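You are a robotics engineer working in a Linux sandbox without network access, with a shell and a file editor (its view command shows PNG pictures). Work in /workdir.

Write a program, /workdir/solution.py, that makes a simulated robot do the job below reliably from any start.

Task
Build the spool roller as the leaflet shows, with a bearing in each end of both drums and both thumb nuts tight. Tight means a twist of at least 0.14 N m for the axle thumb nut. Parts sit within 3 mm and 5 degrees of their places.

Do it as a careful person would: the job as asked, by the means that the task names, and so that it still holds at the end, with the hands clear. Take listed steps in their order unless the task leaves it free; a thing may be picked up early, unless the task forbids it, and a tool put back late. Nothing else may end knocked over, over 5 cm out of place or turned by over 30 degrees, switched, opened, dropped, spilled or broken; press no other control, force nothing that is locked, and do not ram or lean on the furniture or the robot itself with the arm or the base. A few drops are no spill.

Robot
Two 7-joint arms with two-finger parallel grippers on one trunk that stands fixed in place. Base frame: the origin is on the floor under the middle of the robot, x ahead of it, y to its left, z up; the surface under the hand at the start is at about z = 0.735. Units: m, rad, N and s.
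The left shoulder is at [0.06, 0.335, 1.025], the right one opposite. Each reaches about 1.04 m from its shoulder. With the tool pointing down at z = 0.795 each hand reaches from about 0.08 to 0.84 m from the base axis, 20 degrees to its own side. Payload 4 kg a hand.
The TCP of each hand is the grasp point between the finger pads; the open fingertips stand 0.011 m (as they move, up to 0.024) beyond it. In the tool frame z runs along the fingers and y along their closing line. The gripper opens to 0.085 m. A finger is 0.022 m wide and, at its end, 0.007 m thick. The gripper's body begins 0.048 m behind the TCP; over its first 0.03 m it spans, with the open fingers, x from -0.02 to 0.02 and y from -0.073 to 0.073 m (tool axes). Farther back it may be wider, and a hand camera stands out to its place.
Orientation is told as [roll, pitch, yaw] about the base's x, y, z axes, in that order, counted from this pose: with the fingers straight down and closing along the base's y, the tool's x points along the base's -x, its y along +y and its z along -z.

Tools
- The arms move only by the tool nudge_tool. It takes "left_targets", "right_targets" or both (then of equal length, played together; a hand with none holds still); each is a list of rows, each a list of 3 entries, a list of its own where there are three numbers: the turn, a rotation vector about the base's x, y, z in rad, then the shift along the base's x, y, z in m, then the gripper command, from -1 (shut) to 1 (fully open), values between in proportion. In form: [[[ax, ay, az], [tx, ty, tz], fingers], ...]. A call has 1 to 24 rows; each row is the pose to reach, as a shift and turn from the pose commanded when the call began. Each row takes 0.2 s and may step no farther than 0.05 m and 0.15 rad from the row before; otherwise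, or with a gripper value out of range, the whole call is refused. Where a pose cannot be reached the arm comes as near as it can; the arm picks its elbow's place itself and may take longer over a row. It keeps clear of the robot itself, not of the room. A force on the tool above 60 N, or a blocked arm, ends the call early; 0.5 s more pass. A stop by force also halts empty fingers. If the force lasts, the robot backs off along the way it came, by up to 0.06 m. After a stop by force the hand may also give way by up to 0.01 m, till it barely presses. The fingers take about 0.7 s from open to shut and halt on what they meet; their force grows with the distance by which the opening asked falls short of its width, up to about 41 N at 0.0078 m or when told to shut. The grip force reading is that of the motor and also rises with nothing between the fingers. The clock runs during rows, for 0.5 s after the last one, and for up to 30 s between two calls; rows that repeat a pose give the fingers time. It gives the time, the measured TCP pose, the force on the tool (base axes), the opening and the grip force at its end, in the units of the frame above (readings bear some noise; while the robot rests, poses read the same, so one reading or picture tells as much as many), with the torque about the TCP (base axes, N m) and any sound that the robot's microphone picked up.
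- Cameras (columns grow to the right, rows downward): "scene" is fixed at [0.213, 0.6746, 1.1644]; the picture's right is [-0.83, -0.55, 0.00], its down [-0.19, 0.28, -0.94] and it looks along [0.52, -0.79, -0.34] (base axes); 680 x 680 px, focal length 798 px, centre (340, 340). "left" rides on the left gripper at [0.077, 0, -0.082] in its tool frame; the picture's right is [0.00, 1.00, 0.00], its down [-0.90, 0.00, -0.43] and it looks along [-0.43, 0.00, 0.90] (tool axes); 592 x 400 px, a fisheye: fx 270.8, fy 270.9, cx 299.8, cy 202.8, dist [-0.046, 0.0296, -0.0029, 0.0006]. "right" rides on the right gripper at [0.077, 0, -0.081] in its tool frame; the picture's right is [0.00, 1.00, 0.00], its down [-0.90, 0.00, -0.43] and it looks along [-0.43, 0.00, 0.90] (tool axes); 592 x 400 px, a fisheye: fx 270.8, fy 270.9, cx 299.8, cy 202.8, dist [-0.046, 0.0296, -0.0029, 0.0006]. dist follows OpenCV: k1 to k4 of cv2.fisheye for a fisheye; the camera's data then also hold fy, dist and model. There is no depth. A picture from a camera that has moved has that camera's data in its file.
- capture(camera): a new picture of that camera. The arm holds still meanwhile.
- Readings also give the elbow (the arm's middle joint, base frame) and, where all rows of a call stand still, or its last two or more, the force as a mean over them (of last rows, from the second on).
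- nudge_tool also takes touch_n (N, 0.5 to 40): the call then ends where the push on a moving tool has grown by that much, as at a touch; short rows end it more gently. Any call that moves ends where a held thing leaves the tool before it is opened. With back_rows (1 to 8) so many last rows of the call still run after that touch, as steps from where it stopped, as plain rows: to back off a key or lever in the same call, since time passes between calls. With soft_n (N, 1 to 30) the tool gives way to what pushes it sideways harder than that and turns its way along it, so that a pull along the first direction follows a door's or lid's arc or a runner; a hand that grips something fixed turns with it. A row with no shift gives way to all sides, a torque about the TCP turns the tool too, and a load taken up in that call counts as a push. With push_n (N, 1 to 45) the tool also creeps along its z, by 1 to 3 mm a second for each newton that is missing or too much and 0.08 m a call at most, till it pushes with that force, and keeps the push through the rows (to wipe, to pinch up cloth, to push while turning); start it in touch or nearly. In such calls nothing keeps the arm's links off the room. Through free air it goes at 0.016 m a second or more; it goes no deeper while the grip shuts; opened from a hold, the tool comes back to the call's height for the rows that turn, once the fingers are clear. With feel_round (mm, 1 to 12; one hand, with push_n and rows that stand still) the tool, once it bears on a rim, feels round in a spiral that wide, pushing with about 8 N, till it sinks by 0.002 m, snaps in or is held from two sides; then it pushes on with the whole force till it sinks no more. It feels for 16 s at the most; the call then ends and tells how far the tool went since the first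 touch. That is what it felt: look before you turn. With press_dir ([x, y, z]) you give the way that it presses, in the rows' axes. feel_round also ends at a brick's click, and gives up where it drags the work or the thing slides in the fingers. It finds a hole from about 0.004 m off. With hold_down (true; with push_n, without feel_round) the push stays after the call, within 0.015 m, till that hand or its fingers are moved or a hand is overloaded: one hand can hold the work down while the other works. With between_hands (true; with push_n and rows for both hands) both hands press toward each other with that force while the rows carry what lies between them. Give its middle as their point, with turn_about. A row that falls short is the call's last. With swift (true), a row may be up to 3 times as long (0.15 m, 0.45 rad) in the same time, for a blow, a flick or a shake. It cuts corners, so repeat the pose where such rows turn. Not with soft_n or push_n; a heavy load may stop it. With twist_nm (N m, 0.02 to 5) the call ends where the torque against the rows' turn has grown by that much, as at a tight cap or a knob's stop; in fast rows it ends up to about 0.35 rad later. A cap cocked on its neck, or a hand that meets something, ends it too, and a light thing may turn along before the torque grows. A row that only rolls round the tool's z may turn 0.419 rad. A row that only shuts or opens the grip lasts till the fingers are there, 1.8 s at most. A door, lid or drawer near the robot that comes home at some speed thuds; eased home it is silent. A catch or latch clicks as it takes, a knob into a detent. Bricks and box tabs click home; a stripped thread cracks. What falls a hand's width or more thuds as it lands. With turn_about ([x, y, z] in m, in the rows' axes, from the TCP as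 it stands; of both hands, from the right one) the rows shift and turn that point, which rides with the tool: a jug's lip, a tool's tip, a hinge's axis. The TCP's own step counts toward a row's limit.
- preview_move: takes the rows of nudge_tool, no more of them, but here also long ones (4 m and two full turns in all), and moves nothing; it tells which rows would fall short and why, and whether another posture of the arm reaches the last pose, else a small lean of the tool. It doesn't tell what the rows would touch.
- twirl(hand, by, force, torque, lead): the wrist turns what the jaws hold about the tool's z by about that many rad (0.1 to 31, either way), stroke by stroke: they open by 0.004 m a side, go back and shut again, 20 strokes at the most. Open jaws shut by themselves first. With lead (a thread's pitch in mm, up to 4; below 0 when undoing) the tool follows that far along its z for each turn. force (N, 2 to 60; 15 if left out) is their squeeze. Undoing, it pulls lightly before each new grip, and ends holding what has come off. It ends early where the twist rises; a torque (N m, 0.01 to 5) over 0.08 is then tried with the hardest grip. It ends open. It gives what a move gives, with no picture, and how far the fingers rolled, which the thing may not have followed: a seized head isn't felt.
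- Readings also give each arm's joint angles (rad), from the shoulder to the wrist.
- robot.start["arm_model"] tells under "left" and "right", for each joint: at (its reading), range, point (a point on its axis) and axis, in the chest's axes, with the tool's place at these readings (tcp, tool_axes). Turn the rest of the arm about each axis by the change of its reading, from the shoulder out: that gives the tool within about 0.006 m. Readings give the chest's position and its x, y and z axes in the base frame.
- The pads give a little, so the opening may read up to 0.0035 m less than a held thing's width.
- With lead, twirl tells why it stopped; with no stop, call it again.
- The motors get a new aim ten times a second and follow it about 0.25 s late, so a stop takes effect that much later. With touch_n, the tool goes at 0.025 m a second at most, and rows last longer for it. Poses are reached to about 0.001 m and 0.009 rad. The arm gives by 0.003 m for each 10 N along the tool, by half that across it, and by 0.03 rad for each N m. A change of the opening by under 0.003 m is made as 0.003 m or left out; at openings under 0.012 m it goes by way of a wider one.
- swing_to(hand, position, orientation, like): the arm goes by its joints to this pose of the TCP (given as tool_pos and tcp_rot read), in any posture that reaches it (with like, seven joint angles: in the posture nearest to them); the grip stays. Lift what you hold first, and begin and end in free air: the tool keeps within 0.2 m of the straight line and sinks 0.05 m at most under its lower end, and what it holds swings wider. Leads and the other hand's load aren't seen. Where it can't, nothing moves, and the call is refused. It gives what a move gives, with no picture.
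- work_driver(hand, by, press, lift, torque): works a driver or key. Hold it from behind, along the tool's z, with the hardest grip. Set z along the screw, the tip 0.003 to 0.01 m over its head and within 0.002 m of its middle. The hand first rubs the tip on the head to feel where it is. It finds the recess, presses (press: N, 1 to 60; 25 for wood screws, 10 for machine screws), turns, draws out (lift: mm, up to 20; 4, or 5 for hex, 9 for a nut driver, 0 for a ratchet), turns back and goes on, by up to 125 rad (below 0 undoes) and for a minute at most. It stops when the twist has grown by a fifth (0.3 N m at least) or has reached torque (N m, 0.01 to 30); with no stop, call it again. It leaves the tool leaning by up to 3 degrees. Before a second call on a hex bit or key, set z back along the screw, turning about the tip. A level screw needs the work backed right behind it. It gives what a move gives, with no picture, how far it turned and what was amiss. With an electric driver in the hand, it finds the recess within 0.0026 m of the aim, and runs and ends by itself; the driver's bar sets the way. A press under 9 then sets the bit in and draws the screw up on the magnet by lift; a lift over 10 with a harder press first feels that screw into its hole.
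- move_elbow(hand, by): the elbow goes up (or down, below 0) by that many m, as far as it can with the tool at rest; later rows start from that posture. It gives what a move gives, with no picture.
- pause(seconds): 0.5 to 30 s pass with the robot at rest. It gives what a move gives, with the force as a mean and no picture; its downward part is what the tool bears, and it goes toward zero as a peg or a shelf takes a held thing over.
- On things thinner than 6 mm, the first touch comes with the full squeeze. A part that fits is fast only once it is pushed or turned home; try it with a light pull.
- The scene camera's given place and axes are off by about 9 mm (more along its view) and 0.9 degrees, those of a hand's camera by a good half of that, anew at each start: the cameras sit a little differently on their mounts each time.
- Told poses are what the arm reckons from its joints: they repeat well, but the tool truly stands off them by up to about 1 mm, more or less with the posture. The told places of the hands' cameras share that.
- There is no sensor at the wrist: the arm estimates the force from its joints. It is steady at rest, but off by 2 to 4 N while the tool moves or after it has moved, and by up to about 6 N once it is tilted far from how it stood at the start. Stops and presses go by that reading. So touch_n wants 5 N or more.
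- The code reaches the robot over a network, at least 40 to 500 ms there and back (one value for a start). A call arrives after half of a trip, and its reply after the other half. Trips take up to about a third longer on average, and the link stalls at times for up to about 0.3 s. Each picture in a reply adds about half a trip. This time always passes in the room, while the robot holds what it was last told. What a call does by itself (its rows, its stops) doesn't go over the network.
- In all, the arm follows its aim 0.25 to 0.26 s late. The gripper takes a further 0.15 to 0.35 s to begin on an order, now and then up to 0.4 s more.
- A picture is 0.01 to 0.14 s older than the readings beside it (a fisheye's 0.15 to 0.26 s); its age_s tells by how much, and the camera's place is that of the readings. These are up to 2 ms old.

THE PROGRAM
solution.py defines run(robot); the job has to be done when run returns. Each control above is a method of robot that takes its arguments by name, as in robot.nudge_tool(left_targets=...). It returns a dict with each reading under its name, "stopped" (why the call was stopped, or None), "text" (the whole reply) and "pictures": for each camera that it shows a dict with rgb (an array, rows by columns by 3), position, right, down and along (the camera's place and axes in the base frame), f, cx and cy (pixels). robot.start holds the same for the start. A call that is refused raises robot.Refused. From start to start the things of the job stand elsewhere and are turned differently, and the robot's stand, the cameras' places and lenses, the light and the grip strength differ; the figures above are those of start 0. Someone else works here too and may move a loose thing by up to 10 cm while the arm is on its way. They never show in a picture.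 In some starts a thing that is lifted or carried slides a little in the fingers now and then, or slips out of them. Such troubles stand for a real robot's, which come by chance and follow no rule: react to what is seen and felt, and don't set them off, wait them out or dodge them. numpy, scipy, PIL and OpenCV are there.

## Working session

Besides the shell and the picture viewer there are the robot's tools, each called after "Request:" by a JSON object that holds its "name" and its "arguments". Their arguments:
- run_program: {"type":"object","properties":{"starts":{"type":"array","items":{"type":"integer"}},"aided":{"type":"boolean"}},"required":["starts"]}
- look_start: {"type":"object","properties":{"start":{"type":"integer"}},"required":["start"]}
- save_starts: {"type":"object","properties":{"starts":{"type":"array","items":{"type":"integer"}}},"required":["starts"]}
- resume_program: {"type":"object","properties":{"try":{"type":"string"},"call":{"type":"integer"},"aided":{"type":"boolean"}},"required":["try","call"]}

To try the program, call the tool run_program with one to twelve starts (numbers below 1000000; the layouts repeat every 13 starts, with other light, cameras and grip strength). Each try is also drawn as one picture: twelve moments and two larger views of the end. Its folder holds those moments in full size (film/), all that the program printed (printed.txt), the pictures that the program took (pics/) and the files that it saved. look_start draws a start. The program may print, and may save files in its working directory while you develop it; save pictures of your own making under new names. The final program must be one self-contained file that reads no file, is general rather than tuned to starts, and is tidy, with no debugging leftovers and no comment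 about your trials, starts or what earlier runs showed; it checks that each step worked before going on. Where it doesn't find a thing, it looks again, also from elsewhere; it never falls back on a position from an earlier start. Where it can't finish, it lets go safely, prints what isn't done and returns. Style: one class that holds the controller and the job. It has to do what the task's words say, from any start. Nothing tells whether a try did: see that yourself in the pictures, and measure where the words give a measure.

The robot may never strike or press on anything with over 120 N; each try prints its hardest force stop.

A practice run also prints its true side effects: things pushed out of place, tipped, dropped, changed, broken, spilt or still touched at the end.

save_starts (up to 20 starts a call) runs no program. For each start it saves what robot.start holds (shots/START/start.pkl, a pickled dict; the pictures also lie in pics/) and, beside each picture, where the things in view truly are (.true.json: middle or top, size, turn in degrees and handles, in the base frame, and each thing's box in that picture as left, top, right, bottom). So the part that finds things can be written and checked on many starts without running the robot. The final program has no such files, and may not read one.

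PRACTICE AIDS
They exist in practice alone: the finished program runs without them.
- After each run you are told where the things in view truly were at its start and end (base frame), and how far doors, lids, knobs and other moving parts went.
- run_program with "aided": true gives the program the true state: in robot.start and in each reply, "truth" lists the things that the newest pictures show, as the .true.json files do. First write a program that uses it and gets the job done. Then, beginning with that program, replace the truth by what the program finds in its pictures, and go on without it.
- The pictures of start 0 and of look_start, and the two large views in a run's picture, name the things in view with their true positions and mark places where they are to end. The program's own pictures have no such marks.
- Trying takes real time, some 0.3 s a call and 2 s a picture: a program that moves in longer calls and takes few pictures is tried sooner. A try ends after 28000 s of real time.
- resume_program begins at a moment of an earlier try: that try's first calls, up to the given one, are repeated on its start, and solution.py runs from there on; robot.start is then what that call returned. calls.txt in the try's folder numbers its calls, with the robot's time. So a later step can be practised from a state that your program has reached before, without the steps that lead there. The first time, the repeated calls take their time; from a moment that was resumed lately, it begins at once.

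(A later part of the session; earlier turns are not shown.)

```bash
cd /workdir && sed -n 1,420p src/e_builder.py
```

```text
# ---------------------------------------------------------------- the controller and the job

class RollerBuilder:
    """A failed attempt at anything raises RuntimeError; the step is then made safe and tried again."""

    def __init__(self, robot):
        self.robot, self.reading = robot, robot.start
        self.aim = {hand: self.tool(hand) for hand in HANDS}
        self.opening = {hand: 0.085 for hand in HANDS}
        self.mount = {hand: np.linalg.inv(self.tool(hand)) @ camera_pose(robot.start["pictures"][hand])
                      for hand in HANDS}
        self.held = {hand: None for hand in HANDS}
        self.steadying = None
        self.board, self.stands = new_thing("board"), NO_SOLIDS
        self.base = new_thing("axle cheek")
        self.seats = [SimpleNamespace(name=name if len(places) == 1 else f"{name} {number}", kind=kind,
                                      place=np.array([x, 0, z]) * MM, part=None, tight=False, done=False)
                      for name, kind, places, z in STEPS for number, x in enumerate(places, 1)]
        self.parts = [new_thing(kind) for kind in MODELS for seat in self.seats if seat.kind == kind]

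    # ------------------------------------------------------------ the arms

    def tool(self, hand):
        rotation = Rotation.from_euler("xyz", self.reading[hand + "_tcp_rot"]).as_matrix()
        return frame(self.reading[hand + "_tool_pos"], rotation @ np.diag([-1.0, 1.0, -1.0]))

    def width(self, hand):
        return self.reading[hand + "_grip_width"]

    def note(self, reading):
        """Takes a reading in, and with it where the held parts are, if they are still held."""
        self.reading = reading
        for hand, part in self.held.items():
            if part is not None:
                part.pose = self.tool(hand) @ np.linalg.inv(part.grip)
                if self.width(hand) < 5 * MM:
                    self.held[hand] = None
                    self.forget(part)
                    raise RuntimeError(f"the {part.kind} slipped out of the {hand} hand")

    def follow(self, hand, poses, turning=0.14, **stops):
        """Moves through the poses; False if the robot stopped on the way."""
        rows = []
        for start, end in zip([self.aim[hand]] + poses, poses):
            twist = twist_between(start, end)
            count = 1 + int(max(np.linalg.norm(twist[:3]) / 0.042, np.linalg.norm(twist[3:]) / turning))
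            rows += [nudged(start, twist * (k + 1) / count) for k in range(count)]
        fingers = float(np.clip(self.opening[hand] / 0.0425 - 1, -1, 1))
        for first in range(0, len(rows), 24):
            twists = [twist_between(self.aim[hand], row) for row in rows[first:first + 24]]
            targets = [[twist[3:].tolist(), twist[:3].tolist(), fingers] for twist in twists]
            self.reading = self.robot.nudge_tool(**{hand + "_targets": targets}, **stops)
            aim = nudged(self.aim[hand], twists[-1])
            stopped = self.reading["stopped"] or np.linalg.norm(twist_between(aim, self.tool(hand))[:3]) > 6 * MM
            self.aim[hand] = self.tool(hand) if stopped else aim
            self.note(self.reading)
            if stopped:
                return False
        return True

    def set_fingers(self, hand, opening):
        self.opening[hand] = opening
        self.follow(hand, [self.aim[hand]])

    def grasp(self, hand, width, what):
        self.set_fingers(hand, 0)
        if not width - 7.5 * MM < self.width(hand) < width + 2.5 * MM:
            raise RuntimeError(f"the {hand} hand didn't get hold of the {what}")

    def release(self, hand):
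        self.held[hand] = None
        self.set_fingers(hand, max(self.width(hand), 0.02) + 12 * MM)

    def load_balls(self, part, grip):
        return as_balls(placed(part.solids, np.linalg.inv(grip)))

    def body(self, hand):
        """The hand and what it holds, as balls in the tool frame."""
        part, balls = self.held[hand], hand_balls(round(self.opening[hand] or self.width(hand), 3))
        return balls if part is None else np.vstack([balls, self.load_balls(part, part.grip)])

    def hand_in_place(self, hand):
        return placed(hand_solids(self.width(hand)), self.tool(hand))

    def things(self, *excluded):
        return [thing for thing in [self.base] + self.parts
                if thing.pose is not None and not any(thing is other for other in excluded)]

    def obstacles(self, *excluded):
        """The table, the board and all that stands on them."""
        return np.vstack([TABLE_TOP, placed(np.vstack([self.board.solids, LEAFLET]), self.board.pose), self.stands,
                          all_solids(self.things(*excluded, *self.held.values()))])

    def go(self, hand, pose):
        solids = np.vstack([self.obstacles(), self.hand_in_place(OTHER[hand])])
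        if not self.follow(hand, route(hand, self.aim[hand], pose, self.body(hand), solids)):
            raise RuntimeError(f"the {hand} hand was stopped on its way")

    def travel(self, hand, pose):
        """Brings the hand to a pose in free air, with the other hand out of the way and the elbow up."""
        if self.steadying != OTHER[hand]:
            self.park(OTHER[hand])
        self.go(hand, pose)
        droop = arm_joints(hand, pose)[0][2] - self.reading[hand + "_elbow"][2]
        if droop > 0.06:
            self.note(self.robot.move_elbow(hand=hand, by=float(droop)))

    def park(self, hand):
        pose = frame((0.6, 0.41 * SIDE[hand], 0.98), pointing(-10 * SIDE[hand], 15))
        if np.linalg.norm(self.aim[hand][:3, 3] - pose[:3, 3]) > 0.01:
            self.go(hand, pose)

    def rise(self, hand, way=UP):
        if not self.follow(hand, [raised(self.aim[hand], self.body(hand), way)], touch_n=15):
            raise RuntimeError(f"the {hand} hand is held back")

    def approach(self, hand, pose, what):
        if not self.follow(hand, [pose], touch_n=8) and np.linalg.norm(twist_between(pose, self.tool(hand))[:3]) > 2 * MM:
            raise RuntimeError(f"the {hand} hand met something on its way to the {what}")

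    # ------------------------------------------------------------ looking

    def view_of(self, picture, pose):
        return SimpleNamespace(picture=picture, pose=pose, hands=np.vstack([self.hand_in_place(h) for h in HANDS]))

    def look(self, hand):
        self.note(self.robot.pause(seconds=0.5))
        self.aim[hand] = self.tool(hand)
        return self.view_of(self.robot.capture(camera=hand)["pictures"][hand], self.tool(hand) @ self.mount[hand])

    def watch(self, point, hand=None, unlike=()):
        """A slanting look at the point, from another side than the views that it is to be unlike."""
        def dislike(pose):
            view = SimpleNamespace(picture=self.robot.start["pictures"][side], pose=pose @ self.mount[side])
            sight = unit(point - view.pose[:3, 3])
            alike = max((sight @ unit(point - other.pose[:3, 3]) for other in unlike), default=0)
            blockers = np.vstack([placed(hand_solids(self.width(side)), pose), others])
            hidden = 1 - unhidden(view, point + MM * circle(14, 8)[0], blockers).mean()
            effort = twist_between(self.aim[side], pose)
            return (8 * hidden + 40 * max(alike - 0.85, 0) + 2 * np.linalg.norm(effort[:3])
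                    + 0.5 * np.linalg.norm(effort[3:]) + 2 * (hand not in (None, side)))

        solids, choices = self.obstacles(), []
        others = solids[2:][distances(point[None], solids[2:])[0] > 12 * MM]
        for side in HANDS:
            if side != self.steadying:
                if self.held[side] is None:
                    self.opening[side] = max(self.opening[side], 0.04)
                poses = [raised(frame(point - turn(np.radians(azimuth) * UP)[:, 0] * ahead, pointing(azimuth, tilt)),
                                self.body(side))
                         for azimuth, (tilt, ahead) in product(AZIMUTHS, ((37, 0.12), (20, 0.12), (10, 0.02)))]
                poses = [shifted(pose, 12 * MM * UP) for pose in poses if np.isfinite(strain(side, pose))]
                choices.append((*cheapest(side, poses, self.body(side), solids, dislike), side))
        cost, pose, side = min(choices, key=lambda choice: choice[0])
        if pose is None:
            raise RuntimeError("no hand can look at that place")
        self.travel(side, pose)
        return self.look(side)

    def measure(self, thing, views, reaches=(8, 4, 2, 2)):
        """Brings the thing's pose up to date; False if the views don't show it about there."""
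        trial = copy_of(thing)
        fit([trial], views, all_solids(self.things(thing)), reaches)
        thing.match = trial.match
        if trial.match > 0.45:
            thing.pose = trial.pose
        return trial.match > 0.45

    def forget(self, thing):
        thing.last_seen, thing.pose = thing.pose[:3, 3], None

    def adopt(self, thing, found):
        settle(found, self.board)
        thing.pose, thing.leeway = found.pose, found.leeway
        lift = thing.pose[2, 3] - BOARD - thing.height / 2
        if thing.stand and abs(lift - thing.stand) < 1 * MM:
            self.stands = np.vstack([self.stands, placed(STANDS[thing.kind], thing.pose)])

    def examine(self, thing, pose, views=()):
        """Finds out, from two sides, how the thing lies near that pose; False if it isn't there."""
        point, views = pose[:3, 3], list(views)
        while len(views) < 2:
            views.append(self.watch(point, unlike=views))
        length = heading(pose[:3, 0] if thing.colour == ORANGE else pose[:3, 2])
        found = identify(thing, point, length, views, self.board, all_solids(self.things(thing)))
        if convincing(found):
            self.adopt(thing, found)
        return convincing(found)

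    def search(self, thing):
        """Looks for a thing, first near where it was last seen and then all over the table."""
        last_seen = getattr(thing, "last_seen", self.board.pose[:3, 3])
        spots = apply(self.board.pose, list(product((-0.4, -0.2, 0, 0.2, 0.4), (0.06, -0.1, -0.28), [0])))
        spots = sorted(spots, key=lambda spot: np.linalg.norm(spot - last_seen))
        for spot in [np.r_[last_seen[:2], BOARD]] + spots:
            if min(np.linalg.norm((spot - shoulder)[:2]) for shoulder in SHOULDER.values()) < 0.9:
                view = self.watch(spot)
                for found in find_things(thing, [view], self.board, self.things())[:3]:
                    if self.examine(thing, found.pose, [view]):
                        return
        raise RuntimeError(f"the {thing.kind} is nowhere to be seen")

    def take_stock(self):
        for thing in [self.base] + self.parts:
            if thing.pose is None:
                self.search(thing)

    def calibrate(self, hand):
        """Turns the hand round above the parts, which tells how its camera sits; gives the views."""
        for shift in (0.0, -0.06, 0.06):
            spot = self.board.pose[:3, 3] + (0, 0.09 * SIDE[hand] + shift, 0.14)
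            away = (spot - SHOULDER[hand]) * (1, 1, 0)
            spot -= unit(away) * max(np.linalg.norm(away) - 0.66, 0)
            stops = [frame(spot, pointing(SIDE[hand] * azimuth, 0)) for azimuth in (-165, -125, -55, 15)]
            stops += [frame(spot + (0.02, SIDE[hand] * y, 0.01), pointing(-20 * SIDE[hand], 37)) for y in (-0.03, 0.11)]
            views = []
            for pose in stops:
                self.travel(hand, pose)
                views.append(self.look(hand))
            correction = camera_correction(views, self.board)
            if correction is not None:
                self.mount[hand] = self.mount[hand] @ correction
                return [copy_of(view, pose=view.pose @ correction) for view in views]
        raise RuntimeError(f"the {hand} camera doesn't make out the parts")

    def survey(self):
        views = [self.view_of(picture, camera_pose(picture)) for picture in self.robot.start["pictures"].values()]
        self.board = find_board(views)
        views = self.calibrate("left") + self.calibrate("right")
        fit([self.board], views, NO_SOLIDS, (25, 12, 6, 3, 2))
        for kind in ("axle cheek", "loose cheek", "drum", "bearing", "nut"):
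            wanted = [thing for thing in [self.base] + self.parts if thing.kind == kind]
            for thing, found in zip(wanted, find_things(wanted[0], views, self.board, self.things())):
                self.adopt(thing, found)

    # ------------------------------------------------------------ moving parts

    def plan_placing(self, hand, part, grip, goals, hold):
        """The cost and the tool's pose for letting the part go at, or as near above as it can, one of the goals."""
        balls, solids = hand_balls(hold[2] * MM), self.obstacles(part)
        beneath = solids[2:][np.linalg.norm(solids[2:, :2] - goals[0][:2, 3], axis=1) < 3 * MM]
        on_axle = max(self.base.pose[2, 3] + (AXLE_TIP - 5) * MM - goals[0][2, 3] + part.height / 2, 0)
        for lift in np.arange(0, min(on_axle, 25 * MM) + 1e-6, 0.5 * MM):
            if gaps(hand, shifted(goals[0] @ grip, lift * UP), balls, beneath).min(initial=1) > 1.1 * MM:
                poses = [shifted(goal @ grip, lift * UP) for goal in goals]
                return cheapest(hand, poses, np.vstack([balls, hand_balls((hold[2] + 12) * MM)]), solids,
                                lambda pose: np.linalg.norm(twist_between(self.aim[hand], pose)[3:]) * (part is self.held[hand]),
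                                [self.load_balls(part, grip)])
        return np.inf, None

    def plan_move(self, parts, goals, tilts, hands=HANDS):
        """The best way to take one of the parts to one of the goal poses, or None."""
        best = SimpleNamespace(cost=np.inf)
        for part, (tilt, cost), flip in product(parts, tilts.items(), (1, -1)):
            poses, hold = same_poses(part), hold_of(part)
            lean = tilt_of(poses[0])
            last_tilt = tilt + flip * (lean - tilt_of(goals[0]))
            if not -42 < last_tilt < 63 or (flip < 0 and len(poses) > 1 and len(goals) > 1 and lean == 0):
                continue
            rests = [(pose, floor_under(self.board, pose[:3, 3])) for pose in (poses[0], goals[0])]
            grip_cost, grip = design_grip(hold, pointing(90 - 90 * flip, tilt + flip * lean), rests)
            cost += grip_cost + ((last_tilt - tilt) / 90) ** 2
            for hand in hands if cost < best.cost else ():
                balls = np.vstack([hand_balls(hold[2] * MM), hand_balls((hold[2] + 16) * MM)])
                pick_cost, pick = cheapest(hand, [pose @ grip for pose in poses], balls, self.obstacles(part),
                                           load=[self.load_balls(part, grip)])
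                if cost + pick_cost < best.cost:
                    total = cost + pick_cost + self.plan_placing(hand, part, grip, goals, hold)[0]
                    if total < best.cost:
                        best = SimpleNamespace(cost=total, hand=hand, part=part, grip=grip, pick=pick, hold=hold)
        return best if np.isfinite(best.cost) else None

    def pick(self, move):
        hand, part, width = move.hand, move.part, move.hold[2] * MM
        part.pose, part.grip, part.hold = move.pick @ np.linalg.inv(move.grip), move.grip, move.hold
        part.leeway = leeway_of((8, 8, 0.3), (0.02, 0.02, 10 if part.colour == ORANGE else 0.02))
        if not is_level(part.pose):
            part.leeway = leeway_of((4, 4, 0.7), (2, 2, 3))
        self.opening[hand] = width + 16 * MM
        self.travel(hand, raised(move.pick, self.body(hand)))
        views = []
        for height in (35 * MM, 0):
            views.append(self.look(hand))
            if not self.measure(part, views[-1:], (10, 5, 3, 2)):
                self.forget(part)
                raise RuntimeError(f"the {part.kind} is no longer where it was")
            pose = part.pose @ part.grip
            above = max(self.aim[hand][2, 3] - pose[2, 3], height)
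            self.follow(hand, [shifted(pose, above * UP)])
            self.approach(hand, shifted(pose, height * UP), part.kind)
        self.grasp(hand, width, part.kind)
        part.grip = np.linalg.inv(part.pose) @ self.tool(hand)
        self.held[hand] = part
        self.rise(hand)

    def free_spots(self, part, lean):
        """Poses with that lean in which the part can rest on the board, clear of everything and near the arms."""
        spots = apply(self.board.pose, list(product(np.arange(-0.24, 0.25, 0.03), np.arange(-0.1, 0.11, 0.025), [0.01])))
        room = distances(spots, self.obstacles(part)[2:]).min(1) - np.linalg.norm(part.solids[:, :6], axis=1).max()
        spots = spots[np.argsort(-np.minimum(room, 0.05))[:max((room > 0.045).sum(), 6)]]
        chosen = [sorted(spots, key=lambda spot: np.linalg.norm(spot[:2] - (0.6, 0.13 * SIDE[hand])))[:3] for hand in HANDS]
        height = BOARD + (part.radius if 45 < lean < 135 else part.height / 2)
        return [pose for spot in sum(chosen, []) for pose in spun(np.r_[spot[:2], height], lean)]

    def set_down(self, hand, lean):
        part = self.held[hand]
        cost, pose = self.plan_placing(hand, part, part.grip, self.free_spots(part, lean), part.hold)
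        if pose is None:
            raise RuntimeError(f"there is no place to put the {part.kind} down")
        self.travel(hand, raised(pose, self.body(hand)))
        self.follow(hand, [shifted(pose, -2 * MM * UP)], touch_n=5)
        if self.tool(hand)[2, 3] > pose[2, 3] + 6 * MM:
            raise RuntimeError(f"the {part.kind} met something as it was put down")
        self.release(hand)
        self.rise(hand)
        if not self.examine(part, part.pose):
            self.forget(part)
            raise RuntimeError(f"the {part.kind} didn't stay where it was put")

    def rearrange(self, parts):
        """Sets a part down where it is easier to take, as far the right way up as one grip can turn it."""
        for lean in (0, 90, 180):
            moves = [self.plan_move([part], self.free_spots(part, lean), TURNING_TILTS) for part in parts]
            if any(moves):
                move = min(filter(None, moves), key=lambda move: move.cost)
                self.pick(move)
                return self.set_down(move.hand, lean)
        raise RuntimeError(f"no hand can take the {parts[0].kind}")

    def fetch(self, seat, goals, tilts, hands=HANDS):
        """Takes a part for the seat in a grip that can bring it to a goal; gives the hand."""
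        parts = [part for part in self.parts if part.kind == seat.kind]
        for _ in range(5):
            move = self.plan_move([part for part in parts if right_way_up(part)], goals, tilts, hands)
            if move:
                self.pick(move)
                return move.hand
            self.rearrange(parts)
        raise RuntimeError(f"no grip brings a {seat.kind} to its place")

    # ------------------------------------------------------------ fitting parts

    def seat_poses(self, seat, azimuths=AZIMUTHS, lift=0.0):
        pose = self.base.pose @ frame(seat.place + lift * UP)
        return [pose] if seat.kind == "loose cheek" else spun(pose[:3, 3], 0, azimuths)

    def line_up(self, hand, goals):
        """Brings the held part over its place, measuring both in one picture; gives the pose to let go at."""
        part, looked = self.held[hand], False
        for _ in range(6):
            cost, pose = self.plan_placing(hand, part, part.grip, goals(), part.hold)
            if pose is None:
                raise RuntimeError(f"the {part.kind} can't be brought to its place in this grip")
            above = raised(pose, self.body(hand))
            error = twist_between(self.aim[hand], above)
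            if looked and np.linalg.norm(error[:2]) < 2 * MM and np.linalg.norm(error[3:]) < 0.03:
                self.follow(hand, [above])
                return pose
            self.travel(hand, above)
            view = self.look(hand)
            looked = self.measure(self.base, [view])
            if not looked:
                self.forget(self.base)
                self.search(self.base)
                continue
            part.leeway = leeway_of((3, 0.4, 2), (0.3, 1 if part.height < 0.02 and part.colour != ORANGE else 5, 0.3),
                                    turn(np.radians(azimuth_of(hand, self.aim[hand])) * UP))
            if not self.measure(part, [view], (12, 6, 3, 2)):
                raise RuntimeError(f"the {part.kind} has shifted in the fingers")
            part.grip = np.linalg.inv(part.pose) @ self.tool(hand)
        raise RuntimeError(f"the {part.kind} doesn't line up with its axle")

    def lower_onto_axle(self, hand, seat, goals):
        part = self.held[hand]
        for offset in [np.zeros(3), np.zeros(3), *circle(1.2, 3)[0]]:
            pose = shifted(self.line_up(hand, goals), offset * MM)
            resting = (pose @ np.linalg.inv(part.grip))[2, 3] < goals()[0][2, 3] + 0.2 * MM
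            self.follow(hand, [shifted(pose, (self.aim[hand][2, 3] - pose[2, 3]) * UP),
                               shifted(pose, -3 * MM * UP * resting)], touch_n=6)
            if self.tool(hand)[2, 3] < pose[2, 3] + 3 * MM:
                seat.part = part
                return
            self.rise(hand)
        raise RuntimeError(f"the {part.kind} doesn't go onto its axle")

    def check_seat(self, seat):
        """Looks how high the part sits on its axle; once it is home, it belongs to the assembly."""
        part = seat.part
        part.pose, part.leeway = self.base.pose @ frame(seat.place), ON_AXLE
        view = self.watch(part.pose[:3, 3] + part.height / 2 * UP)
        if not self.measure(self.base, [view]):
            self.forget(part)
            self.forget(self.base)
            self.search(self.base)
            return
        home = self.base.pose @ frame(seat.place)
        lifts = np.arange(0, (AXLE_TIP + 12) * MM - seat.place[2], 4 * MM)
        trials = [copy_of(part, pose=shifted(home, lift * UP)) for lift in lifts]
        for trial in trials:
            fit([trial], [view], all_solids(self.things(part)), (4, 2, 2))
        best = max(trials, key=evidence)
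        part.pose = best.pose
        if best.match < 0.4:
            seat.part = None
            self.forget(part)
            raise RuntimeError(f"the {part.kind} isn't on its axle")
        if best.pose[2, 3] < home[2, 3] + 2.2 * MM and (seat.kind != "nut" or seat.tight):
            self.base.solids = np.vstack([self.base.solids, placed(part.solids, frame(seat.place))])
            self.base.edges = np.vstack([self.base.edges, placed_edges(part.edges, frame(seat.place))])
            self.parts = [other for other in self.parts if other is not part]
            seat.done = True

    def press_home(self, seat):
        """Presses a part that has stuck on its axle down with the fingertips."""
        part, choices = seat.part, []
        opening = 0.022 if part.kind == "drum" else 0.013
        top = part.pose[:3, 3] + (part.height / 2 + 2 * MM) * UP
        poses = [frame(top, pointing(azimuth, tilt)) @ frame((11 * MM * (tilt > 0), 0, -fingertip(opening)))
```

```bash
cd /workdir && sed -n 420,700p src/e_builder.py
```

```text
        poses = [frame(top, pointing(azimuth, tilt)) @ frame((11 * MM * (tilt > 0), 0, -fingertip(opening)))
                 for azimuth, tilt in product(AZIMUTHS, (0, 15, 30))]
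        for hand in HANDS:
            choices.append((*cheapest(hand, poses, hand_balls(opening), self.obstacles(part)), hand))
        cost, pose, hand = min(choices, key=lambda choice: choice[0])
        if pose is None:
            raise RuntimeError(f"no hand can press the {part.kind} home")
        self.opening[hand] = opening
        self.travel(hand, raised(pose, self.body(hand)))
        depth = part.pose[2, 3] - self.seat_poses(seat)[0][2, 3] + 8 * MM
        self.follow(hand, [shifted(pose, -depth * UP)], touch_n=12)
        self.rise(hand)

    def fit_plain_part(self, seat):
        if seat.part is not None:
            return self.press_home(seat)
        hand = self.fetch(seat, self.seat_poses(seat), FITTING_TILTS[seat.kind])
        self.lower_onto_axle(hand, seat, lambda: self.seat_poses(seat))
        self.release(hand)
        self.rise(hand)

    # ------------------------------------------------------------ the thumb nuts

    def plan_stroke(self, seat):
        """The hand, its tilt and grip, and the azimuths, clockwise, through which it can turn the nut."""
        home = self.seat_poses(seat)[0]
        hand = "left" if home[1, 3] > self.base.pose[1, 3] else "right"
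        balls, solids, strokes = hand_balls(0.036), self.obstacles(seat.part), []
        facing = heading(home[:3, 3] - SHOULDER[hand])
        for tilt in (0, 12, 20, 28):
            cost, grip = design_grip(HOLDS["nut"], pointing(0, tilt), [(home, home[2, 3] - 7.5 * MM)])
            load = [self.load_balls(MODELS["nut"], grip)]
            azimuths = [facing + swing for swing in range(150, -151, -10)]
            usable = [np.isfinite(cheapest(hand, [pose @ grip], balls, solids, load=load)[0])
                      for pose in self.seat_poses(seat, azimuths)]
            runs = [[azimuth for azimuth, _ in run] for good, run in groupby(zip(azimuths, usable), lambda pair: pair[1]) if good]
            strokes += [SimpleNamespace(hand=hand, tilt=tilt, grip=grip, azimuths=run) for run in runs if len(run) > 5]
        if not strokes:
            raise RuntimeError("no hand can turn the nut where the roller stands")
        return max(strokes, key=lambda stroke: 10 * len(stroke.azimuths) - stroke.tilt)

    def steady(self, seat, stroke):
        """Holds the drum on the other axle, clear of the hand that turns."""
        hand = OTHER[stroke.hand]
        self.opening[hand] = 0.056
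        for _ in range(3):
            middle = apply(self.base.pose, (-seat.place[0], 0, 35 * MM))
            swept = [placed(hand_solids(0.036), pose @ stroke.grip) for pose in self.seat_poses(seat, stroke.azimuths[::3])]
            poses = [frame(middle, pointing(azimuth, tilt)) @ frame((0, 0, -12 * MM))
                     for azimuth, tilt in product(AZIMUTHS, (50, 58, 66))]
            balls = np.vstack([hand_balls(0.038), hand_balls(0.056)])
            cost, pose = cheapest(hand, poses, balls, np.vstack([self.obstacles()] + swept), straight=True)
            if pose is None:
                raise RuntimeError("no hand can hold the roller")
            self.travel(hand, raised(pose, balls, -pose[:3, 2]))
            before = self.base.pose
            if not self.measure(self.base, [self.look(hand)]):
                self.forget(self.base)
                raise RuntimeError("the roller is no longer where it was")
            pose = self.base.pose @ np.linalg.inv(before) @ pose
            self.follow(hand, [raised(pose, balls, -pose[:3, 2])])
            self.steadying = hand
            self.approach(hand, pose, "drum")
            return self.grasp(hand, 30 * MM, "drum")

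    def stop_steadying(self):
        hand = self.steadying
        if hand is not None:
            self.set_fingers(hand, 0.056)
            self.rise(hand, -self.aim[hand][:3, 2])
            self.steadying = None

    def twists(self, hand, unloaded):
        """The twist on the nut, as the turning hand feels it and as the steadying hand does."""
        holder = OTHER[hand]
        push = np.subtract(self.reading[holder + "_force"], unloaded[holder + "_force"])
        lever = self.tool(holder)[:3, 3] - self.tool(hand)[:3, 3]
        return self.reading[hand + "_torque"][2] - unloaded[hand + "_torque"][2], -np.cross(lever, push)[2]

    def turn_nut(self, hand, nut, grip, azimuths):
        """Turns the nut in the fingers through the azimuths, following its thread; False if it resists."""
        unloaded, home = self.reading, self.base.pose[2, 3] + STEPS[-1][3] * MM
        for first in range(0, len(azimuths) - 1, 6):
            start, poses = azimuths[first], []
            for azimuth in azimuths[first + 1:first + 7]:
                height = max(nut.pose[2, 3] - PITCH * (start - azimuth) / 360, home)
                poses += spun(np.r_[nut.pose[:2, 3], height], 0, [azimuth])
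            before = azimuth_of(hand, self.aim[hand])
            free = self.follow(hand, [pose @ grip for pose in poses], twist_nm=0.25)
            turned = before - azimuth_of(hand, self.aim[hand])
            nut.pose = frame(np.r_[nut.pose[:2, 3], max(nut.pose[2, 3] - PITCH * turned / 360, home)])
            nut.turned += turned
            if not free or self.twists(hand, unloaded)[1] > 0.2:
                return False
        return True

    def regrip_nut(self, stroke, nut, azimuth):
        hand = stroke.hand
        poses = spun(nut.pose[:3, 3], 0, np.linspace(azimuth_of(hand, self.aim[hand]), azimuth, 31))
        self.follow(hand, [poses[0] @ stroke.grip])
        if stroke.tilt == 0:
            self.follow(hand, [pose @ stroke.grip for pose in poses[2::2]], turning=0.4)
        else:
            self.follow(hand, [pose @ stroke.grip for pose in poses[2::2]])
        self.grasp(hand, HOLDS["nut"][2] * MM, "nut")

    def tighten(self, stroke, nut):
        """Tries the nut with the fingers closing across the roller, which bears the twist best; True if it is tight."""
        hand = stroke.hand
        start = max(stroke.azimuths[:-3], key=lambda a: abs(leaning(a - 12, 0)[:, 0] @ self.base.pose[:3, 0]))
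        self.regrip_nut(stroke, nut, start)
        unloaded, felt = self.reading, []
        for pose in spun(nut.pose[:3, 3], 0, start - np.arange(4, 25, 4)):
            self.follow(hand, [pose @ stroke.grip])
            felt.append(np.mean(self.twists(hand, unloaded)))
        nut.turned += 24
        return sorted(felt)[-2] > 0.2

    def fit_nut(self, seat):
        stroke = self.plan_stroke(seat)
        hand, azimuths = stroke.hand, stroke.azimuths

        def on_tip():
            return self.seat_poses(seat, azimuths[:1], (AXLE_TIP + 7) * MM - seat.place[2])

        if seat.part is None:
            for part in self.parts:
                if not self.examine(part, part.pose):
                    self.forget(part)
                    raise RuntimeError("a nut is no longer where it was")
            self.fetch(seat, on_tip(), {stroke.tilt: 0}, [hand])
            self.steady(seat, stroke)
            self.lower_onto_axle(hand, seat, on_tip)
            nut, self.held[hand] = seat.part, None
            nut.turned = 0
            nut.pose = frame(np.r_[nut.pose[:2, 3], on_tip()[0][2, 3]])
            free = self.turn_nut(hand, nut, nut.grip, azimuths)
        else:
            nut, free = seat.part, True
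            nut.turned = 0
            self.steady(seat, stroke)
            self.opening[hand] = 0.036
            pose = spun(nut.pose[:3, 3], 0, azimuths[:1])[0] @ stroke.grip
            self.travel(hand, raised(pose, self.body(hand)))
            self.approach(hand, pose, "nut")
        while not seat.tight and nut.turned < 2400:
            self.set_fingers(hand, 0.036)
            if self.measure(self.base, [self.look(hand)]):
                nut.pose[:2, 3] = apply(self.base.pose, seat.place)[:2]
            if free:
                self.regrip_nut(stroke, nut, azimuths[0])
                free = self.turn_nut(hand, nut, stroke.grip, azimuths)
            else:
                seat.tight, free = self.tighten(stroke, nut), True
        self.set_fingers(hand, 0.036)
        self.rise(hand)
        self.stop_steadying()

    # ------------------------------------------------------------ the job

    def make_safe(self):
        """Leaves both hands empty and above the parts."""
        for hand in sorted(HANDS, key=lambda hand: hand == self.steadying):
            if hand == self.steadying:
                self.stop_steadying()
                continue
            if self.held[hand] is None and self.opening[hand] == 0:
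                self.release(hand)
            self.rise(hand)
        for hand, part in self.held.items():
            if part is not None:
                self.set_down(hand, 90 * round(tilt_of(part.pose) / 90))

    def complete(self, seat):
        for _ in range(8):
            try:
                self.make_safe()
                self.take_stock()
                (self.fit_nut if seat.kind == "nut" else self.fit_plain_part)(seat)
                self.check_seat(seat)
            except (RuntimeError, self.robot.Refused) as trouble:
                print(f"{seat.name}: {trouble}")
            if seat.done:
                return print(f"{seat.name}: in place")
        raise RuntimeError(f"gave up on the {seat.name}")

    def build(self):
        try:
            self.survey()
            for seat in self.seats:
                self.complete(seat)
        except (RuntimeError, self.robot.Refused) as trouble:
            print(trouble)
        try:
            self.make_safe()
            for hand in HANDS:
                self.park(hand)
        except (RuntimeError, self.robot.Refused) as trouble:
            print(trouble)
        missing = [seat.name for seat in self.seats if not seat.done]
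        print("Not done: " + ", ".join(missing) if missing else "The spool roller is built.")


def run(robot):
    RollerBuilder(robot).build()
```

```bash
cd /workdir && cat src/b_vision.py src/c_finding.py
```

```text
# ---------------------------------------------------------------- pictures

# For each colour: weights of red, green and blue that make it stand out, and the least step of that
# sum, as a share of the brightness, that counts as an edge.  No weights: any change counts.
CUES = {ORANGE: ((1, -1, 0), 0.25), EYE: ((1, -1, 0), 0.25), BLUE: ((-0.5, -0.5, 1), 0.25),
        RED: ((1, -0.5, -0.5), 0.25), BRASS: ((0, 1, -1), 0.2), GREY: ((-1, 0, 1), 0.15),
        HOLE: ((-0.33, -0.33, -0.33), 0.25), BLACK: ((0, 0, 0), 0.12), STEEL: ((0, 0, 0), 0.12),
        PLAIN: ((0, 0, 0), 0.12)}
CUE_TABLE = np.array([np.r_[CUES[colour]] for colour in sorted(CUES)], np.float32)


def camera_pose(picture):
    axes = np.column_stack([picture["right"], picture["down"], picture["along"]])
    return frame(picture["position"], Rotation.from_matrix(axes).as_matrix())


def lens_factor(picture, angle):
    return 1 + sum(k * angle ** (2 * n + 2) for n, k in enumerate(picture["dist"]))


def focal_lengths(picture):
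    return np.array([picture["f"], picture.get("fy", picture["f"])])


def project(view, points):
    picture, local = view.picture, (points - view.pose[:3, 3]) @ view.pose[:3, :3]
    if "dist" in picture:
        off_axis = np.hypot(local[..., 0], local[..., 1]) + 1e-12
        angle = np.minimum(np.arctan2(off_axis, local[..., 2]), 1.5)
        scale = angle * lens_factor(picture, angle) / off_axis
    else:
        scale = 1 / np.maximum(local[..., 2], 1e-3)
    return local[..., :2] * scale[..., None] * focal_lengths(picture) + [picture["cx"], picture["cy"]]


def rays_through(view, pixels):
    picture = view.picture
    flat = (np.asarray(pixels, float) - [picture["cx"], picture["cy"]]) / focal_lengths(picture)
    if "dist" in picture:
        angle = off_axis = np.hypot(flat[:, 0], flat[:, 1]) + 1e-12
        for _ in range(6):
            angle = off_axis / lens_factor(picture, angle)
        flat = flat * (np.tan(np.minimum(angle, 1.5)) / off_axis)[:, None]
    return unit(np.c_[flat, np.ones(len(flat))]) @ view.pose[:3, :3].T


def on_level(view, rays, z):
    eye = view.pose[:3, 3]
    return eye + rays * ((z - eye[2]) / np.minimum(rays[:, 2], -0.02))[:, None]


def in_picture(view, pixels, border=6):
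    picture = view.picture
    rows, columns = picture["rgb"].shape[:2]
    inside = (np.abs(pixels - [columns / 2, rows / 2]) < [columns / 2 - border, rows / 2 - border]).all(-1)
    if "dist" in picture:
        inside &= np.hypot(pixels[..., 0] - columns / 2, pixels[..., 1] - rows / 2) < columns / 2 - border - 6
    return inside


def sample(view, pixels):
    pixels = pixels.astype(np.float32)
    return cv2.remap(view.picture["rgb"], pixels[..., 0], pixels[..., 1], cv2.INTER_LINEAR).astype(np.float32)


def standout(rgb, colour):
    return rgb @ CUE_TABLE[colour, :3] / (rgb.mean(-1) + 10)


def near_sight(eye, centre, radius, solids):
    """The solids that may cover, or lie behind, a ball as seen from the eye."""
    way, offsets = unit(centre - eye), solids[:, :3] - eye
    along = offsets @ way
    aside = np.linalg.norm(offsets - along[:, None] * way, axis=1)
    cone = 1.2 * radius * np.maximum(along / np.linalg.norm(centre - eye), 1)
    return solids[aside < np.linalg.norm(solids[:, 3:6], axis=1) + cone]


def seen_edges(view, edges, solids):
    """Those edge points that the view should show, with the direction across the edge."""
    eye = view.pose[:3, 3]
    back = unit(eye - edges[:, :3])
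    shown = ((back * edges[:, 9:12]).sum(1) > edges[:, 16]) != ((back * edges[:, 12:15]).sum(1) > 0)
    edges, back = edges[shown], back[shown]
    shown = in_picture(view, project(view, edges[:, :3]))
    edges, back = edges[shown], back[shown]
    across = unit(np.cross(edges[:, 3:6], back))
    across *= np.sign((across * edges[:, 6:9]).sum(1))[:, None]
    if len(edges):
        centre = edges[:, :3].mean(0)
        solids = near_sight(eye, centre, np.linalg.norm(edges[:, :3] - centre, axis=1).max(), solids)
        probes = edges[:, :3] + 0.8 * MM * across + 0.3 * MM * edges[:, 9:12] - eye
        depths = ray_depths(eye, unit(probes), solids)
        covered = depths < np.linalg.norm(probes, axis=1)[:, None] - 1 * MM
        blended = np.isfinite(depths) & (solids[:, 7] == edges[:, 15:16])
        shown = ~(covered | blended).any(1)
        edges, across = edges[shown], across[shown]
    return edges[:, :3], across, edges[:, 15].astype(int)


def edge_offsets(view, points, across, colours, reach):
    """Searches across each edge point for the edge: its offset in pixels, and whether there is one."""
    pixel = np.linalg.norm(points - view.pose[:3, 3], axis=1) / view.picture["f"]
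    steps = np.arange(-reach - 2.5, reach + 2.6, 0.5)
    rgb = sample(view, project(view, points[:, None] + (across * pixel[:, None])[:, None] * steps[:, None]))
    weights, least = CUE_TABLE[colours, :3], CUE_TABLE[colours, 3]
    level, brightness = np.einsum("nkc,nc->nk", rgb, weights), rgb.mean(2) + 10
    by_hue = np.abs(weights.sum(1)) < 0.1
    share = np.where(by_hue[:, None], level / brightness, np.sign(weights.sum(1))[:, None] * np.log(brightness))
    drop = share[:, :-4] - share[:, 4:]
    slope = np.maximum(level[:, :-2] - level[:, 2:], 0)[:, 1:-1]
    free = ~weights.any(1)
    if free.any():
        logs = np.log(rgb[free] + 10)
        drop[free] = np.sqrt(((logs[:, :-4] - logs[:, 4:]) ** 2).mean(2))
        slope[free] = ((rgb[free][:, :-2] - rgb[free][:, 2:]) ** 2).sum(2)[:, 1:-1]
    steps = steps[2:-2]
    rows = np.arange(len(points))
    best = 3 + (drop * np.exp(-0.5 * (steps / reach) ** 2))[:, 3:-3].argmax(1)
    window = best[:, None] + np.arange(-3, 4)
    mass = slope[rows[:, None], window] ** 2 + 1e-6
    peak = drop[rows, best]
    found = (peak > least) & (peak >= 0.9 * drop[rows[:, None], window].max(1))
    glow = 0.25 * np.isin(colours, (ORANGE, EYE)) - 0.3 * (colours == BLUE)
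    return (mass * steps[window]).sum(1) / mass.sum(1) - glow, found, pixel


def edge_pulls(view, edges, solids, reach):
    """For the edges found: their points, the pixels that a metre of shift is worth, their offsets.

    Also, by colour, how many edge points the view should show and how many it does show in place.
    """
    points, across, colours = seen_edges(view, edges, solids)
    if len(points) < 6:
        return np.zeros((0, 3)), np.zeros((0, 3)), np.zeros(0), np.zeros((2, len(CUE_TABLE)))
    offsets, found, pixel = edge_offsets(view, points, across, colours, reach)
    in_place = found / (1 + (offsets / 1.3) ** 4)
    counts = [np.bincount(colours, weights, len(CUE_TABLE)) for weights in (None, in_place)]
    return points[found], (across / pixel[:, None])[found], offsets[found], np.array(counts)


def fit(things, views, obstacles, reaches=(6, 3, 2, 2), mount=None):
    """Moves the things until their outlines lie on the edges in the views, and notes how well they do.

    A thing's leeway says how far it may shift and turn; all views but the last may slip a little.
    Given the leeway of the camera on its mount, this corrects the camera too and returns that.
    """
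    slips = [SLIP] * (len(views) - 1) + [SLIP * (1e-3 if mount is None else 1)]
    leeways = [thing.leeway for thing in things] + slips + [SLIP * 1e-3 if mount is None else mount]
    stiffness = block_diag(*[np.linalg.inv(leeway @ leeway.T) for leeway in leeways])
    state = np.zeros((len(leeways), 6))
    starts = [thing.pose for thing in things]
    for reach in reaches:
        solids = np.vstack([obstacles] + [placed(thing.solids, thing.pose) for thing in things])
        counts = np.zeros((len(things), len(views), 2, len(CUE_TABLE)))
        rows, offsets = [], []
        for v, view in enumerate(views):
            mounted = view.pose @ nudged(np.eye(4), state[-1])
            slipped = SimpleNamespace(picture=view.picture, pose=nudged(mounted, state[len(things) + v]))
            eye, axes, blockers = slipped.pose[:3, 3], slipped.pose[:3, :3], np.vstack([solids, view.hands])
            for n, thing in enumerate(things):
                points, pull, offset, counts[n, v] = edge_pulls(slipped, placed_edges(thing.edges, thing.pose),
                                                                blockers, reach)
                row, lever = np.zeros((len(pull), len(leeways), 6)), np.cross(points - eye, pull)
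                row[:, n] = np.c_[pull, np.cross(points - thing.pose[:3, 3], pull)]
                row[:, len(things) + v] = -np.c_[pull, lever]
                row[:, -1] = -np.c_[pull @ axes, lever @ axes]
                rows.append(row.reshape(len(pull), state.size))
                offsets.append(offset)
        rows, offsets = np.vstack(rows), np.concatenate(offsets)
        step = np.zeros(state.size)
        for softness in (reach / 2, reach / 3, reach / 4):
            weighted = rows.T / (1 + ((offsets - rows @ step) / softness) ** 2)
            step = np.linalg.solve(weighted @ rows + stiffness, weighted @ offsets - stiffness @ state.ravel())
        state += step.reshape(-1, 6)
        for thing, start, twist, count in zip(things, starts, state, counts):
            thing.pose, thing.expected, thing.matched = nudged(start, twist), count[:, 0], count[:, 1]
            thing.match = thing.matched.sum() / (thing.expected.sum() + 5)
    return nudged(np.eye(4), state[-1])


def leeway_of(shift, turns, axes=np.eye(3)):
    """Standard deviations (mm, degrees) along and about the given axes."""
    return np.kron(np.eye(2), axes) @ np.diag(np.r_[np.multiply(shift, MM), np.radians(turns)])


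SLIP = leeway_of((0.5, 0.5, 0.5), (0.12, 0.12, 0.12))
RESTING = leeway_of((10, 10, 0.05), (0.02, 0.02, 15))
LEVEL = leeway_of((10, 10, 4), (0.02, 0.02, 15))
FREE = leeway_of((6, 6, 3), (15, 15, 15))
ON_AXLE = leeway_of((0.3, 0.3, 5), (0.2, 0.2, 0.2))
MOUNTING = leeway_of((5, 5, 5), (0.5, 0.5, 0.5))


def new_thing(kind, pose=None, leeway=RESTING):
    """A thing whose pose is None isn't known to be anywhere."""
    return SimpleNamespace(kind=kind, pose=pose, leeway=leeway, match=0.0, **vars(MODELS[kind]))


def copy_of(thing, **changes):
    return SimpleNamespace(**{**vars(thing), **changes})


# ---------------------------------------------------------------- finding things

def top_grid(cell, reach):
    """Points at the board's height, in rows along x, as far as the arms work."""
    axes = np.arange(0.65 - reach, 0.65 + reach, cell), np.arange(-1.5 * reach, 1.5 * reach, cell), BOARD
    return np.stack(np.meshgrid(*axes, indexing="ij"), -1)[:, :, 0]


def unhidden(view, points, solids):
    eye = view.pose[:3, 3]
    depths = ray_depths(eye, unit(points - eye), solids).min(1, initial=np.inf)
    return in_picture(view, project(view, points)) & (depths > np.linalg.norm(points - eye, axis=1))


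def find_board(views):
    """The board's pose, with its y toward the leaflet, from where the table's wood shows round it."""
    cell = 10 * MM
    grid = top_grid(cell, 0.5)
    seen, wood = np.zeros((2,) + grid.shape[:2], np.float32)
    for view in views:
        shown = unhidden(view, grid.reshape(-1, 3), view.hands).reshape(seen.shape)
        rgb = sample(view, project(view, grid))
        seen += shown
        wood += shown & (standout(rgb, GREY) < -0.25) & (standout(rgb, ORANGE) < 0.55)
    bare = np.where(wood > 0, -2, np.minimum(seen, 1)).astype(np.float32)
    wood /= np.maximum(seen, 1)
    offsets = np.stack(np.meshgrid(*[np.arange(-42, 43) * cell] * 2, indexing="ij"), -1)
    trials = []
    for angle in np.radians(np.arange(0, 180, 2)):
        axes = turn(angle * UP)
        beyond = (np.abs(offsets @ axes[:2, :2]) - [0.3, 0.15]).max(-1)
        inside, band = (beyond < 0).astype(np.float32), (np.abs(beyond - 0.02) < 0.02).astype(np.float32)
        score = sum(cv2.filter2D(field, -1, mask / mask.sum(), borderType=cv2.BORDER_CONSTANT)
                    for field, mask in ((bare, inside), (wood, band)))
        trials.append((score.max(), frame(grid.reshape(-1, 3)[score.argmax()], axes)))
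    score, pose = max(trials, key=lambda trial: trial[0])
    local = apply(np.linalg.inv(pose), grid)
    strips = [(np.abs(local[..., 0]) < 0.17) & (np.abs(local[..., 1] - side * 0.24) < 0.06) for side in (1, -1)]
    near, far = (wood[strip & (seen > 0)].sum() / ((seen[strip] > 0).sum() + 20) for strip in strips)
    board = new_thing("board", pose if near < far else pose @ frame(rotation=turn(np.pi * UP)))
    board.match = score
    return board


def floor_under(board, points):
    return np.where((np.abs(apply(np.linalg.inv(board.pose), points)[..., :2]) < [0.3, 0.15]).all(-1), BOARD, TABLE)


def colour_strength(rgb, colour):
    """How strongly a top view shows the colour: from 1 on it counts."""
    red, green, blue = np.moveaxis(rgb / (rgb.mean(2, keepdims=True) + 10), 2, 0)
    if colour == BLACK:
        disc = cv2.getStructuringElement(cv2.MORPH_ELLIPSE, (25, 25))
        return cv2.GaussianBlur(cv2.morphologyEx(np.log(rgb.max(2) + 10), cv2.MORPH_BLACKHAT, disc), (0, 0), 3.5) / 0.28
    return np.clip({ORANGE: (red - green) / 0.5, BLUE: (2 * blue - red - green) / 0.9,
                    RED: np.minimum(red - green, 3 * (red + 2 * blue - 3 * green)) / 0.2}[colour], 0, 2)


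def patches(views, colour, board, blockers):
    """The middle and lengthwise heading of each patch of the colour that the views agree on."""
    level, least, most = {ORANGE: (10, 100, 2500), BLUE: (30, 80, 2500), RED: (10, 8, 200), BLACK: (8, 1, 9)}[colour]
    grid = top_grid(2 * MM, 0.4)
    grid[..., 2] = cv2.blur(floor_under(board, grid), (9, 9)) + level * MM
    blockers = np.vstack([blockers, placed(LEAFLET, board.pose)])
    total, seen = np.zeros((2,) + grid.shape[:2])
    for view in views:
        coarse = grid[1::3, 1::3]
        shown = np.linalg.norm(coarse - view.pose[:3, 3], axis=2) < 0.42
        shown[shown] = unhidden(view, coarse[shown], np.vstack([view.hands, blockers]))
        shown = cv2.erode(cv2.resize(shown.astype(np.float32), grid.shape[1::-1]), np.ones((3, 3)))
        weight = shown / np.linalg.norm(grid - view.pose[:3, 3], axis=2) ** 2
        total += weight * colour_strength(cv2.GaussianBlur(sample(view, project(view, grid)), (0, 0), 0.6), colour)
        seen += weight
    strength = total / (seen + 1)
    if colour == BLACK:
        strength *= strength >= cv2.dilate(strength, np.ones((9, 9)))
    count, labels = cv2.connectedComponents(cv2.morphologyEx(np.uint8(strength > 0.8), cv2.MORPH_CLOSE, np.ones((5, 5))))
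    for label in range(1, count):
        points, weights = grid[labels == label], np.maximum(strength[labels == label], 0) ** 3
        if least <= len(points) <= most:
            middle = weights @ points / weights.sum()
            yield middle, heading(np.linalg.eigh((points - middle).T @ (points - middle))[1][:, -1])


def resting_ways(part, length):
    """How a part may lie: its rotation, the height of its middle above the floor, and its leeway."""
    flat = (part.height + part.stand) / 2
    if part.colour == ORANGE:
        return [(leaning(length + flip, 0), flat, LEVEL) for flip in (0, 180)]
    if part.kind == "drum":
        return [(np.eye(3), flat, LEVEL), (leaning(length, 90), part.radius, LEVEL)]
    level = [(leaning(0, tilt), flat, LEVEL) for tilt in ((0, 180) if part.kind == "nut" else (0,))]
    return level + [(leaning(azimuth, tilt), part.radius, FREE) for azimuth in range(0, 360, 30) for tilt in (50, 92)]


def evidence(thing):
    return thing.matched.sum() - 0.5 * thing.expected.sum()


def all_solids(things):
    return np.vstack([NO_SOLIDS] + [placed(thing.solids, thing.pose) for thing in things if thing.pose is not None])


def is_level(pose):
    return abs(pose[2, 2]) > np.cos(np.radians(14))


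def identify(part, point, length, views, board, obstacles):
    """The part, lying in the way that explains best what the views show at the point."""
    def remoteness(view):
        shown = unhidden(view, point + MM * circle(14, 8)[0], np.vstack([view.hands, obstacles])).mean()
        return np.linalg.norm(point - view.pose[:3, 3]) + 1 - shown

    views = sorted(views, key=remoteness)[:4]
    sight, long = point - views[0].pose[:3, 3], part.colour == ORANGE
    reach = max(4, round((12 if long else 6) * MM * views[0].picture["f"] / np.linalg.norm(sight)))
    floors = set(floor_under(board, point + circle(15 * MM + part.height / 2, 8)[0]))
    trials = []
    for (rotation, height, leeway), floor in product(resting_ways(part, length), floors):
        middle = on_level(views[0], unit(sight)[None], floor + height)[0]
        offsets = np.outer((-20, 20), rotation[:, 0]) if long else circle(7, 5 * (leeway is LEVEL))[0]
        for offset in [0, *offsets]:
            trials.append(copy_of(part, pose=frame(middle + offset * MM, rotation), leeway=leeway))
            fit(trials[-1:], views[:1], obstacles, (reach, reach // 2, 3, 2))
    trials = sorted(trials, key=evidence)
    trials = [trial for leeway in (LEVEL, FREE) for trial in [t for t in trials if t.leeway is leeway][-4:]]
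    for trial in trials:
        fit([trial], views[::-1], obstacles, (6, 3, 2, 2))
    return max((trial for trial in trials if trial.leeway is LEVEL or not is_level(trial.pose)), key=evidence)


def settle(thing, board):
    """Puts a level thing at the nearest height at which it can rest."""
    if thing.leeway is LEVEL:
        rest = floor_under(board, thing.pose[:3, 3]) + (thing.height / 2 if is_level(thing.pose) else thing.radius)
        gap = min(rest - thing.pose[2, 3], rest + thing.stand - thing.pose[2, 3], key=abs)
        thing.pose, thing.leeway = shifted(thing.pose, gap * UP * (abs(gap) < 20 * MM)), RESTING


def convincing(thing):
    axles = thing.expected[:, STEEL].sum()
    return thing.match > 0.5 and evidence(thing) > 5 and (axles < 15 or thing.matched[:, STEEL].sum() > 0.3 * axles)


def find_things(part, views, board, known):
    """Things like the part that the views show, besides those known; the clearest first."""
    found = []
    for point, length in patches(views, part.colour, board, all_solids(known)):
        obstacles = all_solids(known + found)
        if distances(point[None], obstacles).min(initial=1) > 6 * MM:
            thing = identify(part, point, length, views, board, obstacles)
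            if convincing(thing) and distances(thing.pose[None, :3, 3], obstacles).min(initial=1) > 3 * MM:
                found.append(thing)
    return sorted(found, key=evidence, reverse=True)


def camera_correction(views, board):
    """How the camera truly sits on its mount, from views of the same parts from several sides."""
    for seed in views:
        things = []
        for kind in ("axle cheek", "loose cheek", "drum", "bearing"):
            things += [thing for thing in find_things(new_thing(kind), [seed], board, things) if thing.leeway is LEVEL]
        if not any(thing.colour == ORANGE for thing in things):
            continue
        ordered = sorted(views, key=lambda view: np.linalg.norm(twist_between(seed.pose, view.pose)[3:]))
        correction = np.eye(4)
        for count in range(2, len(views) + 3):
            if count > len(views):
                for thing in things:
                    settle(thing, board)
            corrected = [copy_of(view, pose=view.pose @ correction) for view in ordered[:count]]
            correction = correction @ fit(things, corrected, NO_SOLIDS, (14, 8, 4, 2) if count <= len(views) else (3, 2),
                                          MOUNTING)
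        if max(thing.match for thing in things if thing.colour == ORANGE) > 0.7:
            return correction
    return None
```

Request:
{"name": "run_program", "arguments": {"starts": [0,10], "aided": true}}

```text
start 0: the program ran to its end; ended at 458 s after 230 calls; force stops 0; side effects: none; picture: runs/013_start0/film.png
truly, at the start (base frame, m): drum bearing middle [0.635, 0.155, 0.756], turned -90.0 degrees; roller drum middle [0.652, 0.312, 0.783], turned 20.0 degrees; drum bearing middle [0.655, 0.215, 0.756], turned -90.0 degrees; drum bearing middle [0.635, -0.115, 0.756], turned -90.0 degrees; roller drum middle [0.782, -0.252, 0.783], turned 103.0 degrees; drum bearing middle [0.655, -0.175, 0.756], turned -90.0 degrees; loose cheek middle [0.786, 0.02, 0.758], turned -90.0 degrees; axle thumb nut middle [0.593, 0.132, 0.753], turned 152.0 degrees; axle thumb nut middle [0.546, -0.079, 0.747], turned -108.0 degrees; axle cheek middle [0.666, 0.02, 0.794], turned -90.0 degrees
truly, at the end (base frame, m): roller drum middle [0.67, 0.072, 0.791], turned 19.0 degrees; drum bearing middle [0.669, -0.028, 0.825], turned -118.0 degrees; drum bearing middle [0.67, 0.072, 0.825], turned -93.0 degrees; roller drum middle [0.669, -0.028, 0.791], turned 102.0 degrees; loose cheek middle [0.786, 0.02, 0.758], turned -90.0 degrees; axle thumb nut middle [0.593, 0.132, 0.753], turned 152.0 degrees; axle thumb nut middle [0.546, -0.079, 0.747], turned -108.0 degrees
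lower bearing 1: in place
lower bearing 2: in place
drum 1: in place
drum 2: in place
upper bearing 1: in place
upper bearing 2: in place
loose cheek: no hand can take the loose cheek
loose cheek: no hand can take the loose cheek
loose cheek: no hand can take the loose cheek
loose cheek: no hand can take the loose cheek
loose cheek: no hand can take the loose cheek
loose cheek: no hand can take the loose cheek
loose cheek: no hand can take the loose cheek
loose cheek: no hand can take the loose cheek
gave up on the loose cheek
Not done: loose cheek, thumb nut 1, thumb nut 2

start 10: the program ran to its end; ended at 362 s after 225 calls; force stops 0; side effects: none; picture: runs/013_start10/film.png
truly, at the start (base frame, m): drum bearing middle [0.635, 0.155, 0.756], turned -90.0 degrees; roller drum middle [0.723, 0.305, 0.783], turned -168.0 degrees; drum bearing middle [0.655, 0.215, 0.756], turned -90.0 degrees; drum bearing middle [0.635, -0.115, 0.756], turned -90.0 degrees; roller drum middle [0.682, -0.231, 0.783], turned -74.0 degrees; drum bearing middle [0.655, -0.175, 0.756], turned -90.0 degrees; loose cheek middle [0.786, 0.02, 0.758], turned -90.0 degrees; axle thumb nut middle [0.736, 0.125, 0.753], turned 102.0 degrees; axle thumb nut middle [0.584, -0.108, 0.753], turned 162.0 degrees; axle cheek middle [0.666, 0.02, 0.794], turned -90.0 degrees; spool roller kit board middle [0.705, 0.02, 0.746], turned -90.0 degrees
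truly, at the end (base frame, m): roller drum middle [0.671, 0.069, 0.791], turned -168.0 degrees; drum bearing middle [0.67, 0.069, 0.825], turned -108.0 degrees; roller drum middle [0.673, -0.031, 0.791], turned -74.0 degrees; drum bearing middle [0.673, -0.031, 0.825], turned -78.0 degrees; loose cheek middle [0.786, 0.02, 0.758], turned -90.0 degrees; axle thumb nut middle [0.736, 0.125, 0.753], turned 102.0 degrees; axle thumb nut middle [0.584, -0.108, 0.753], turned 162.0 degrees
lower bearing 1: in place
lower bearing 2: in place
drum 1: in place
drum 2: in place
upper bearing 1: in place
upper bearing 2: in place
loose cheek: no hand can take the loose cheek
loose cheek: no hand can take the loose cheek
loose cheek: no hand can take the loose cheek
loose cheek: no hand can take the loose cheek
loose cheek: no hand can take the loose cheek
loose cheek: no hand can take the loose cheek
loose cheek: no hand can take the loose cheek
loose cheek: no hand can take the loose cheek
gave up on the loose cheek
Not done: loose cheek, thumb nut 1, thumb nut 2
```

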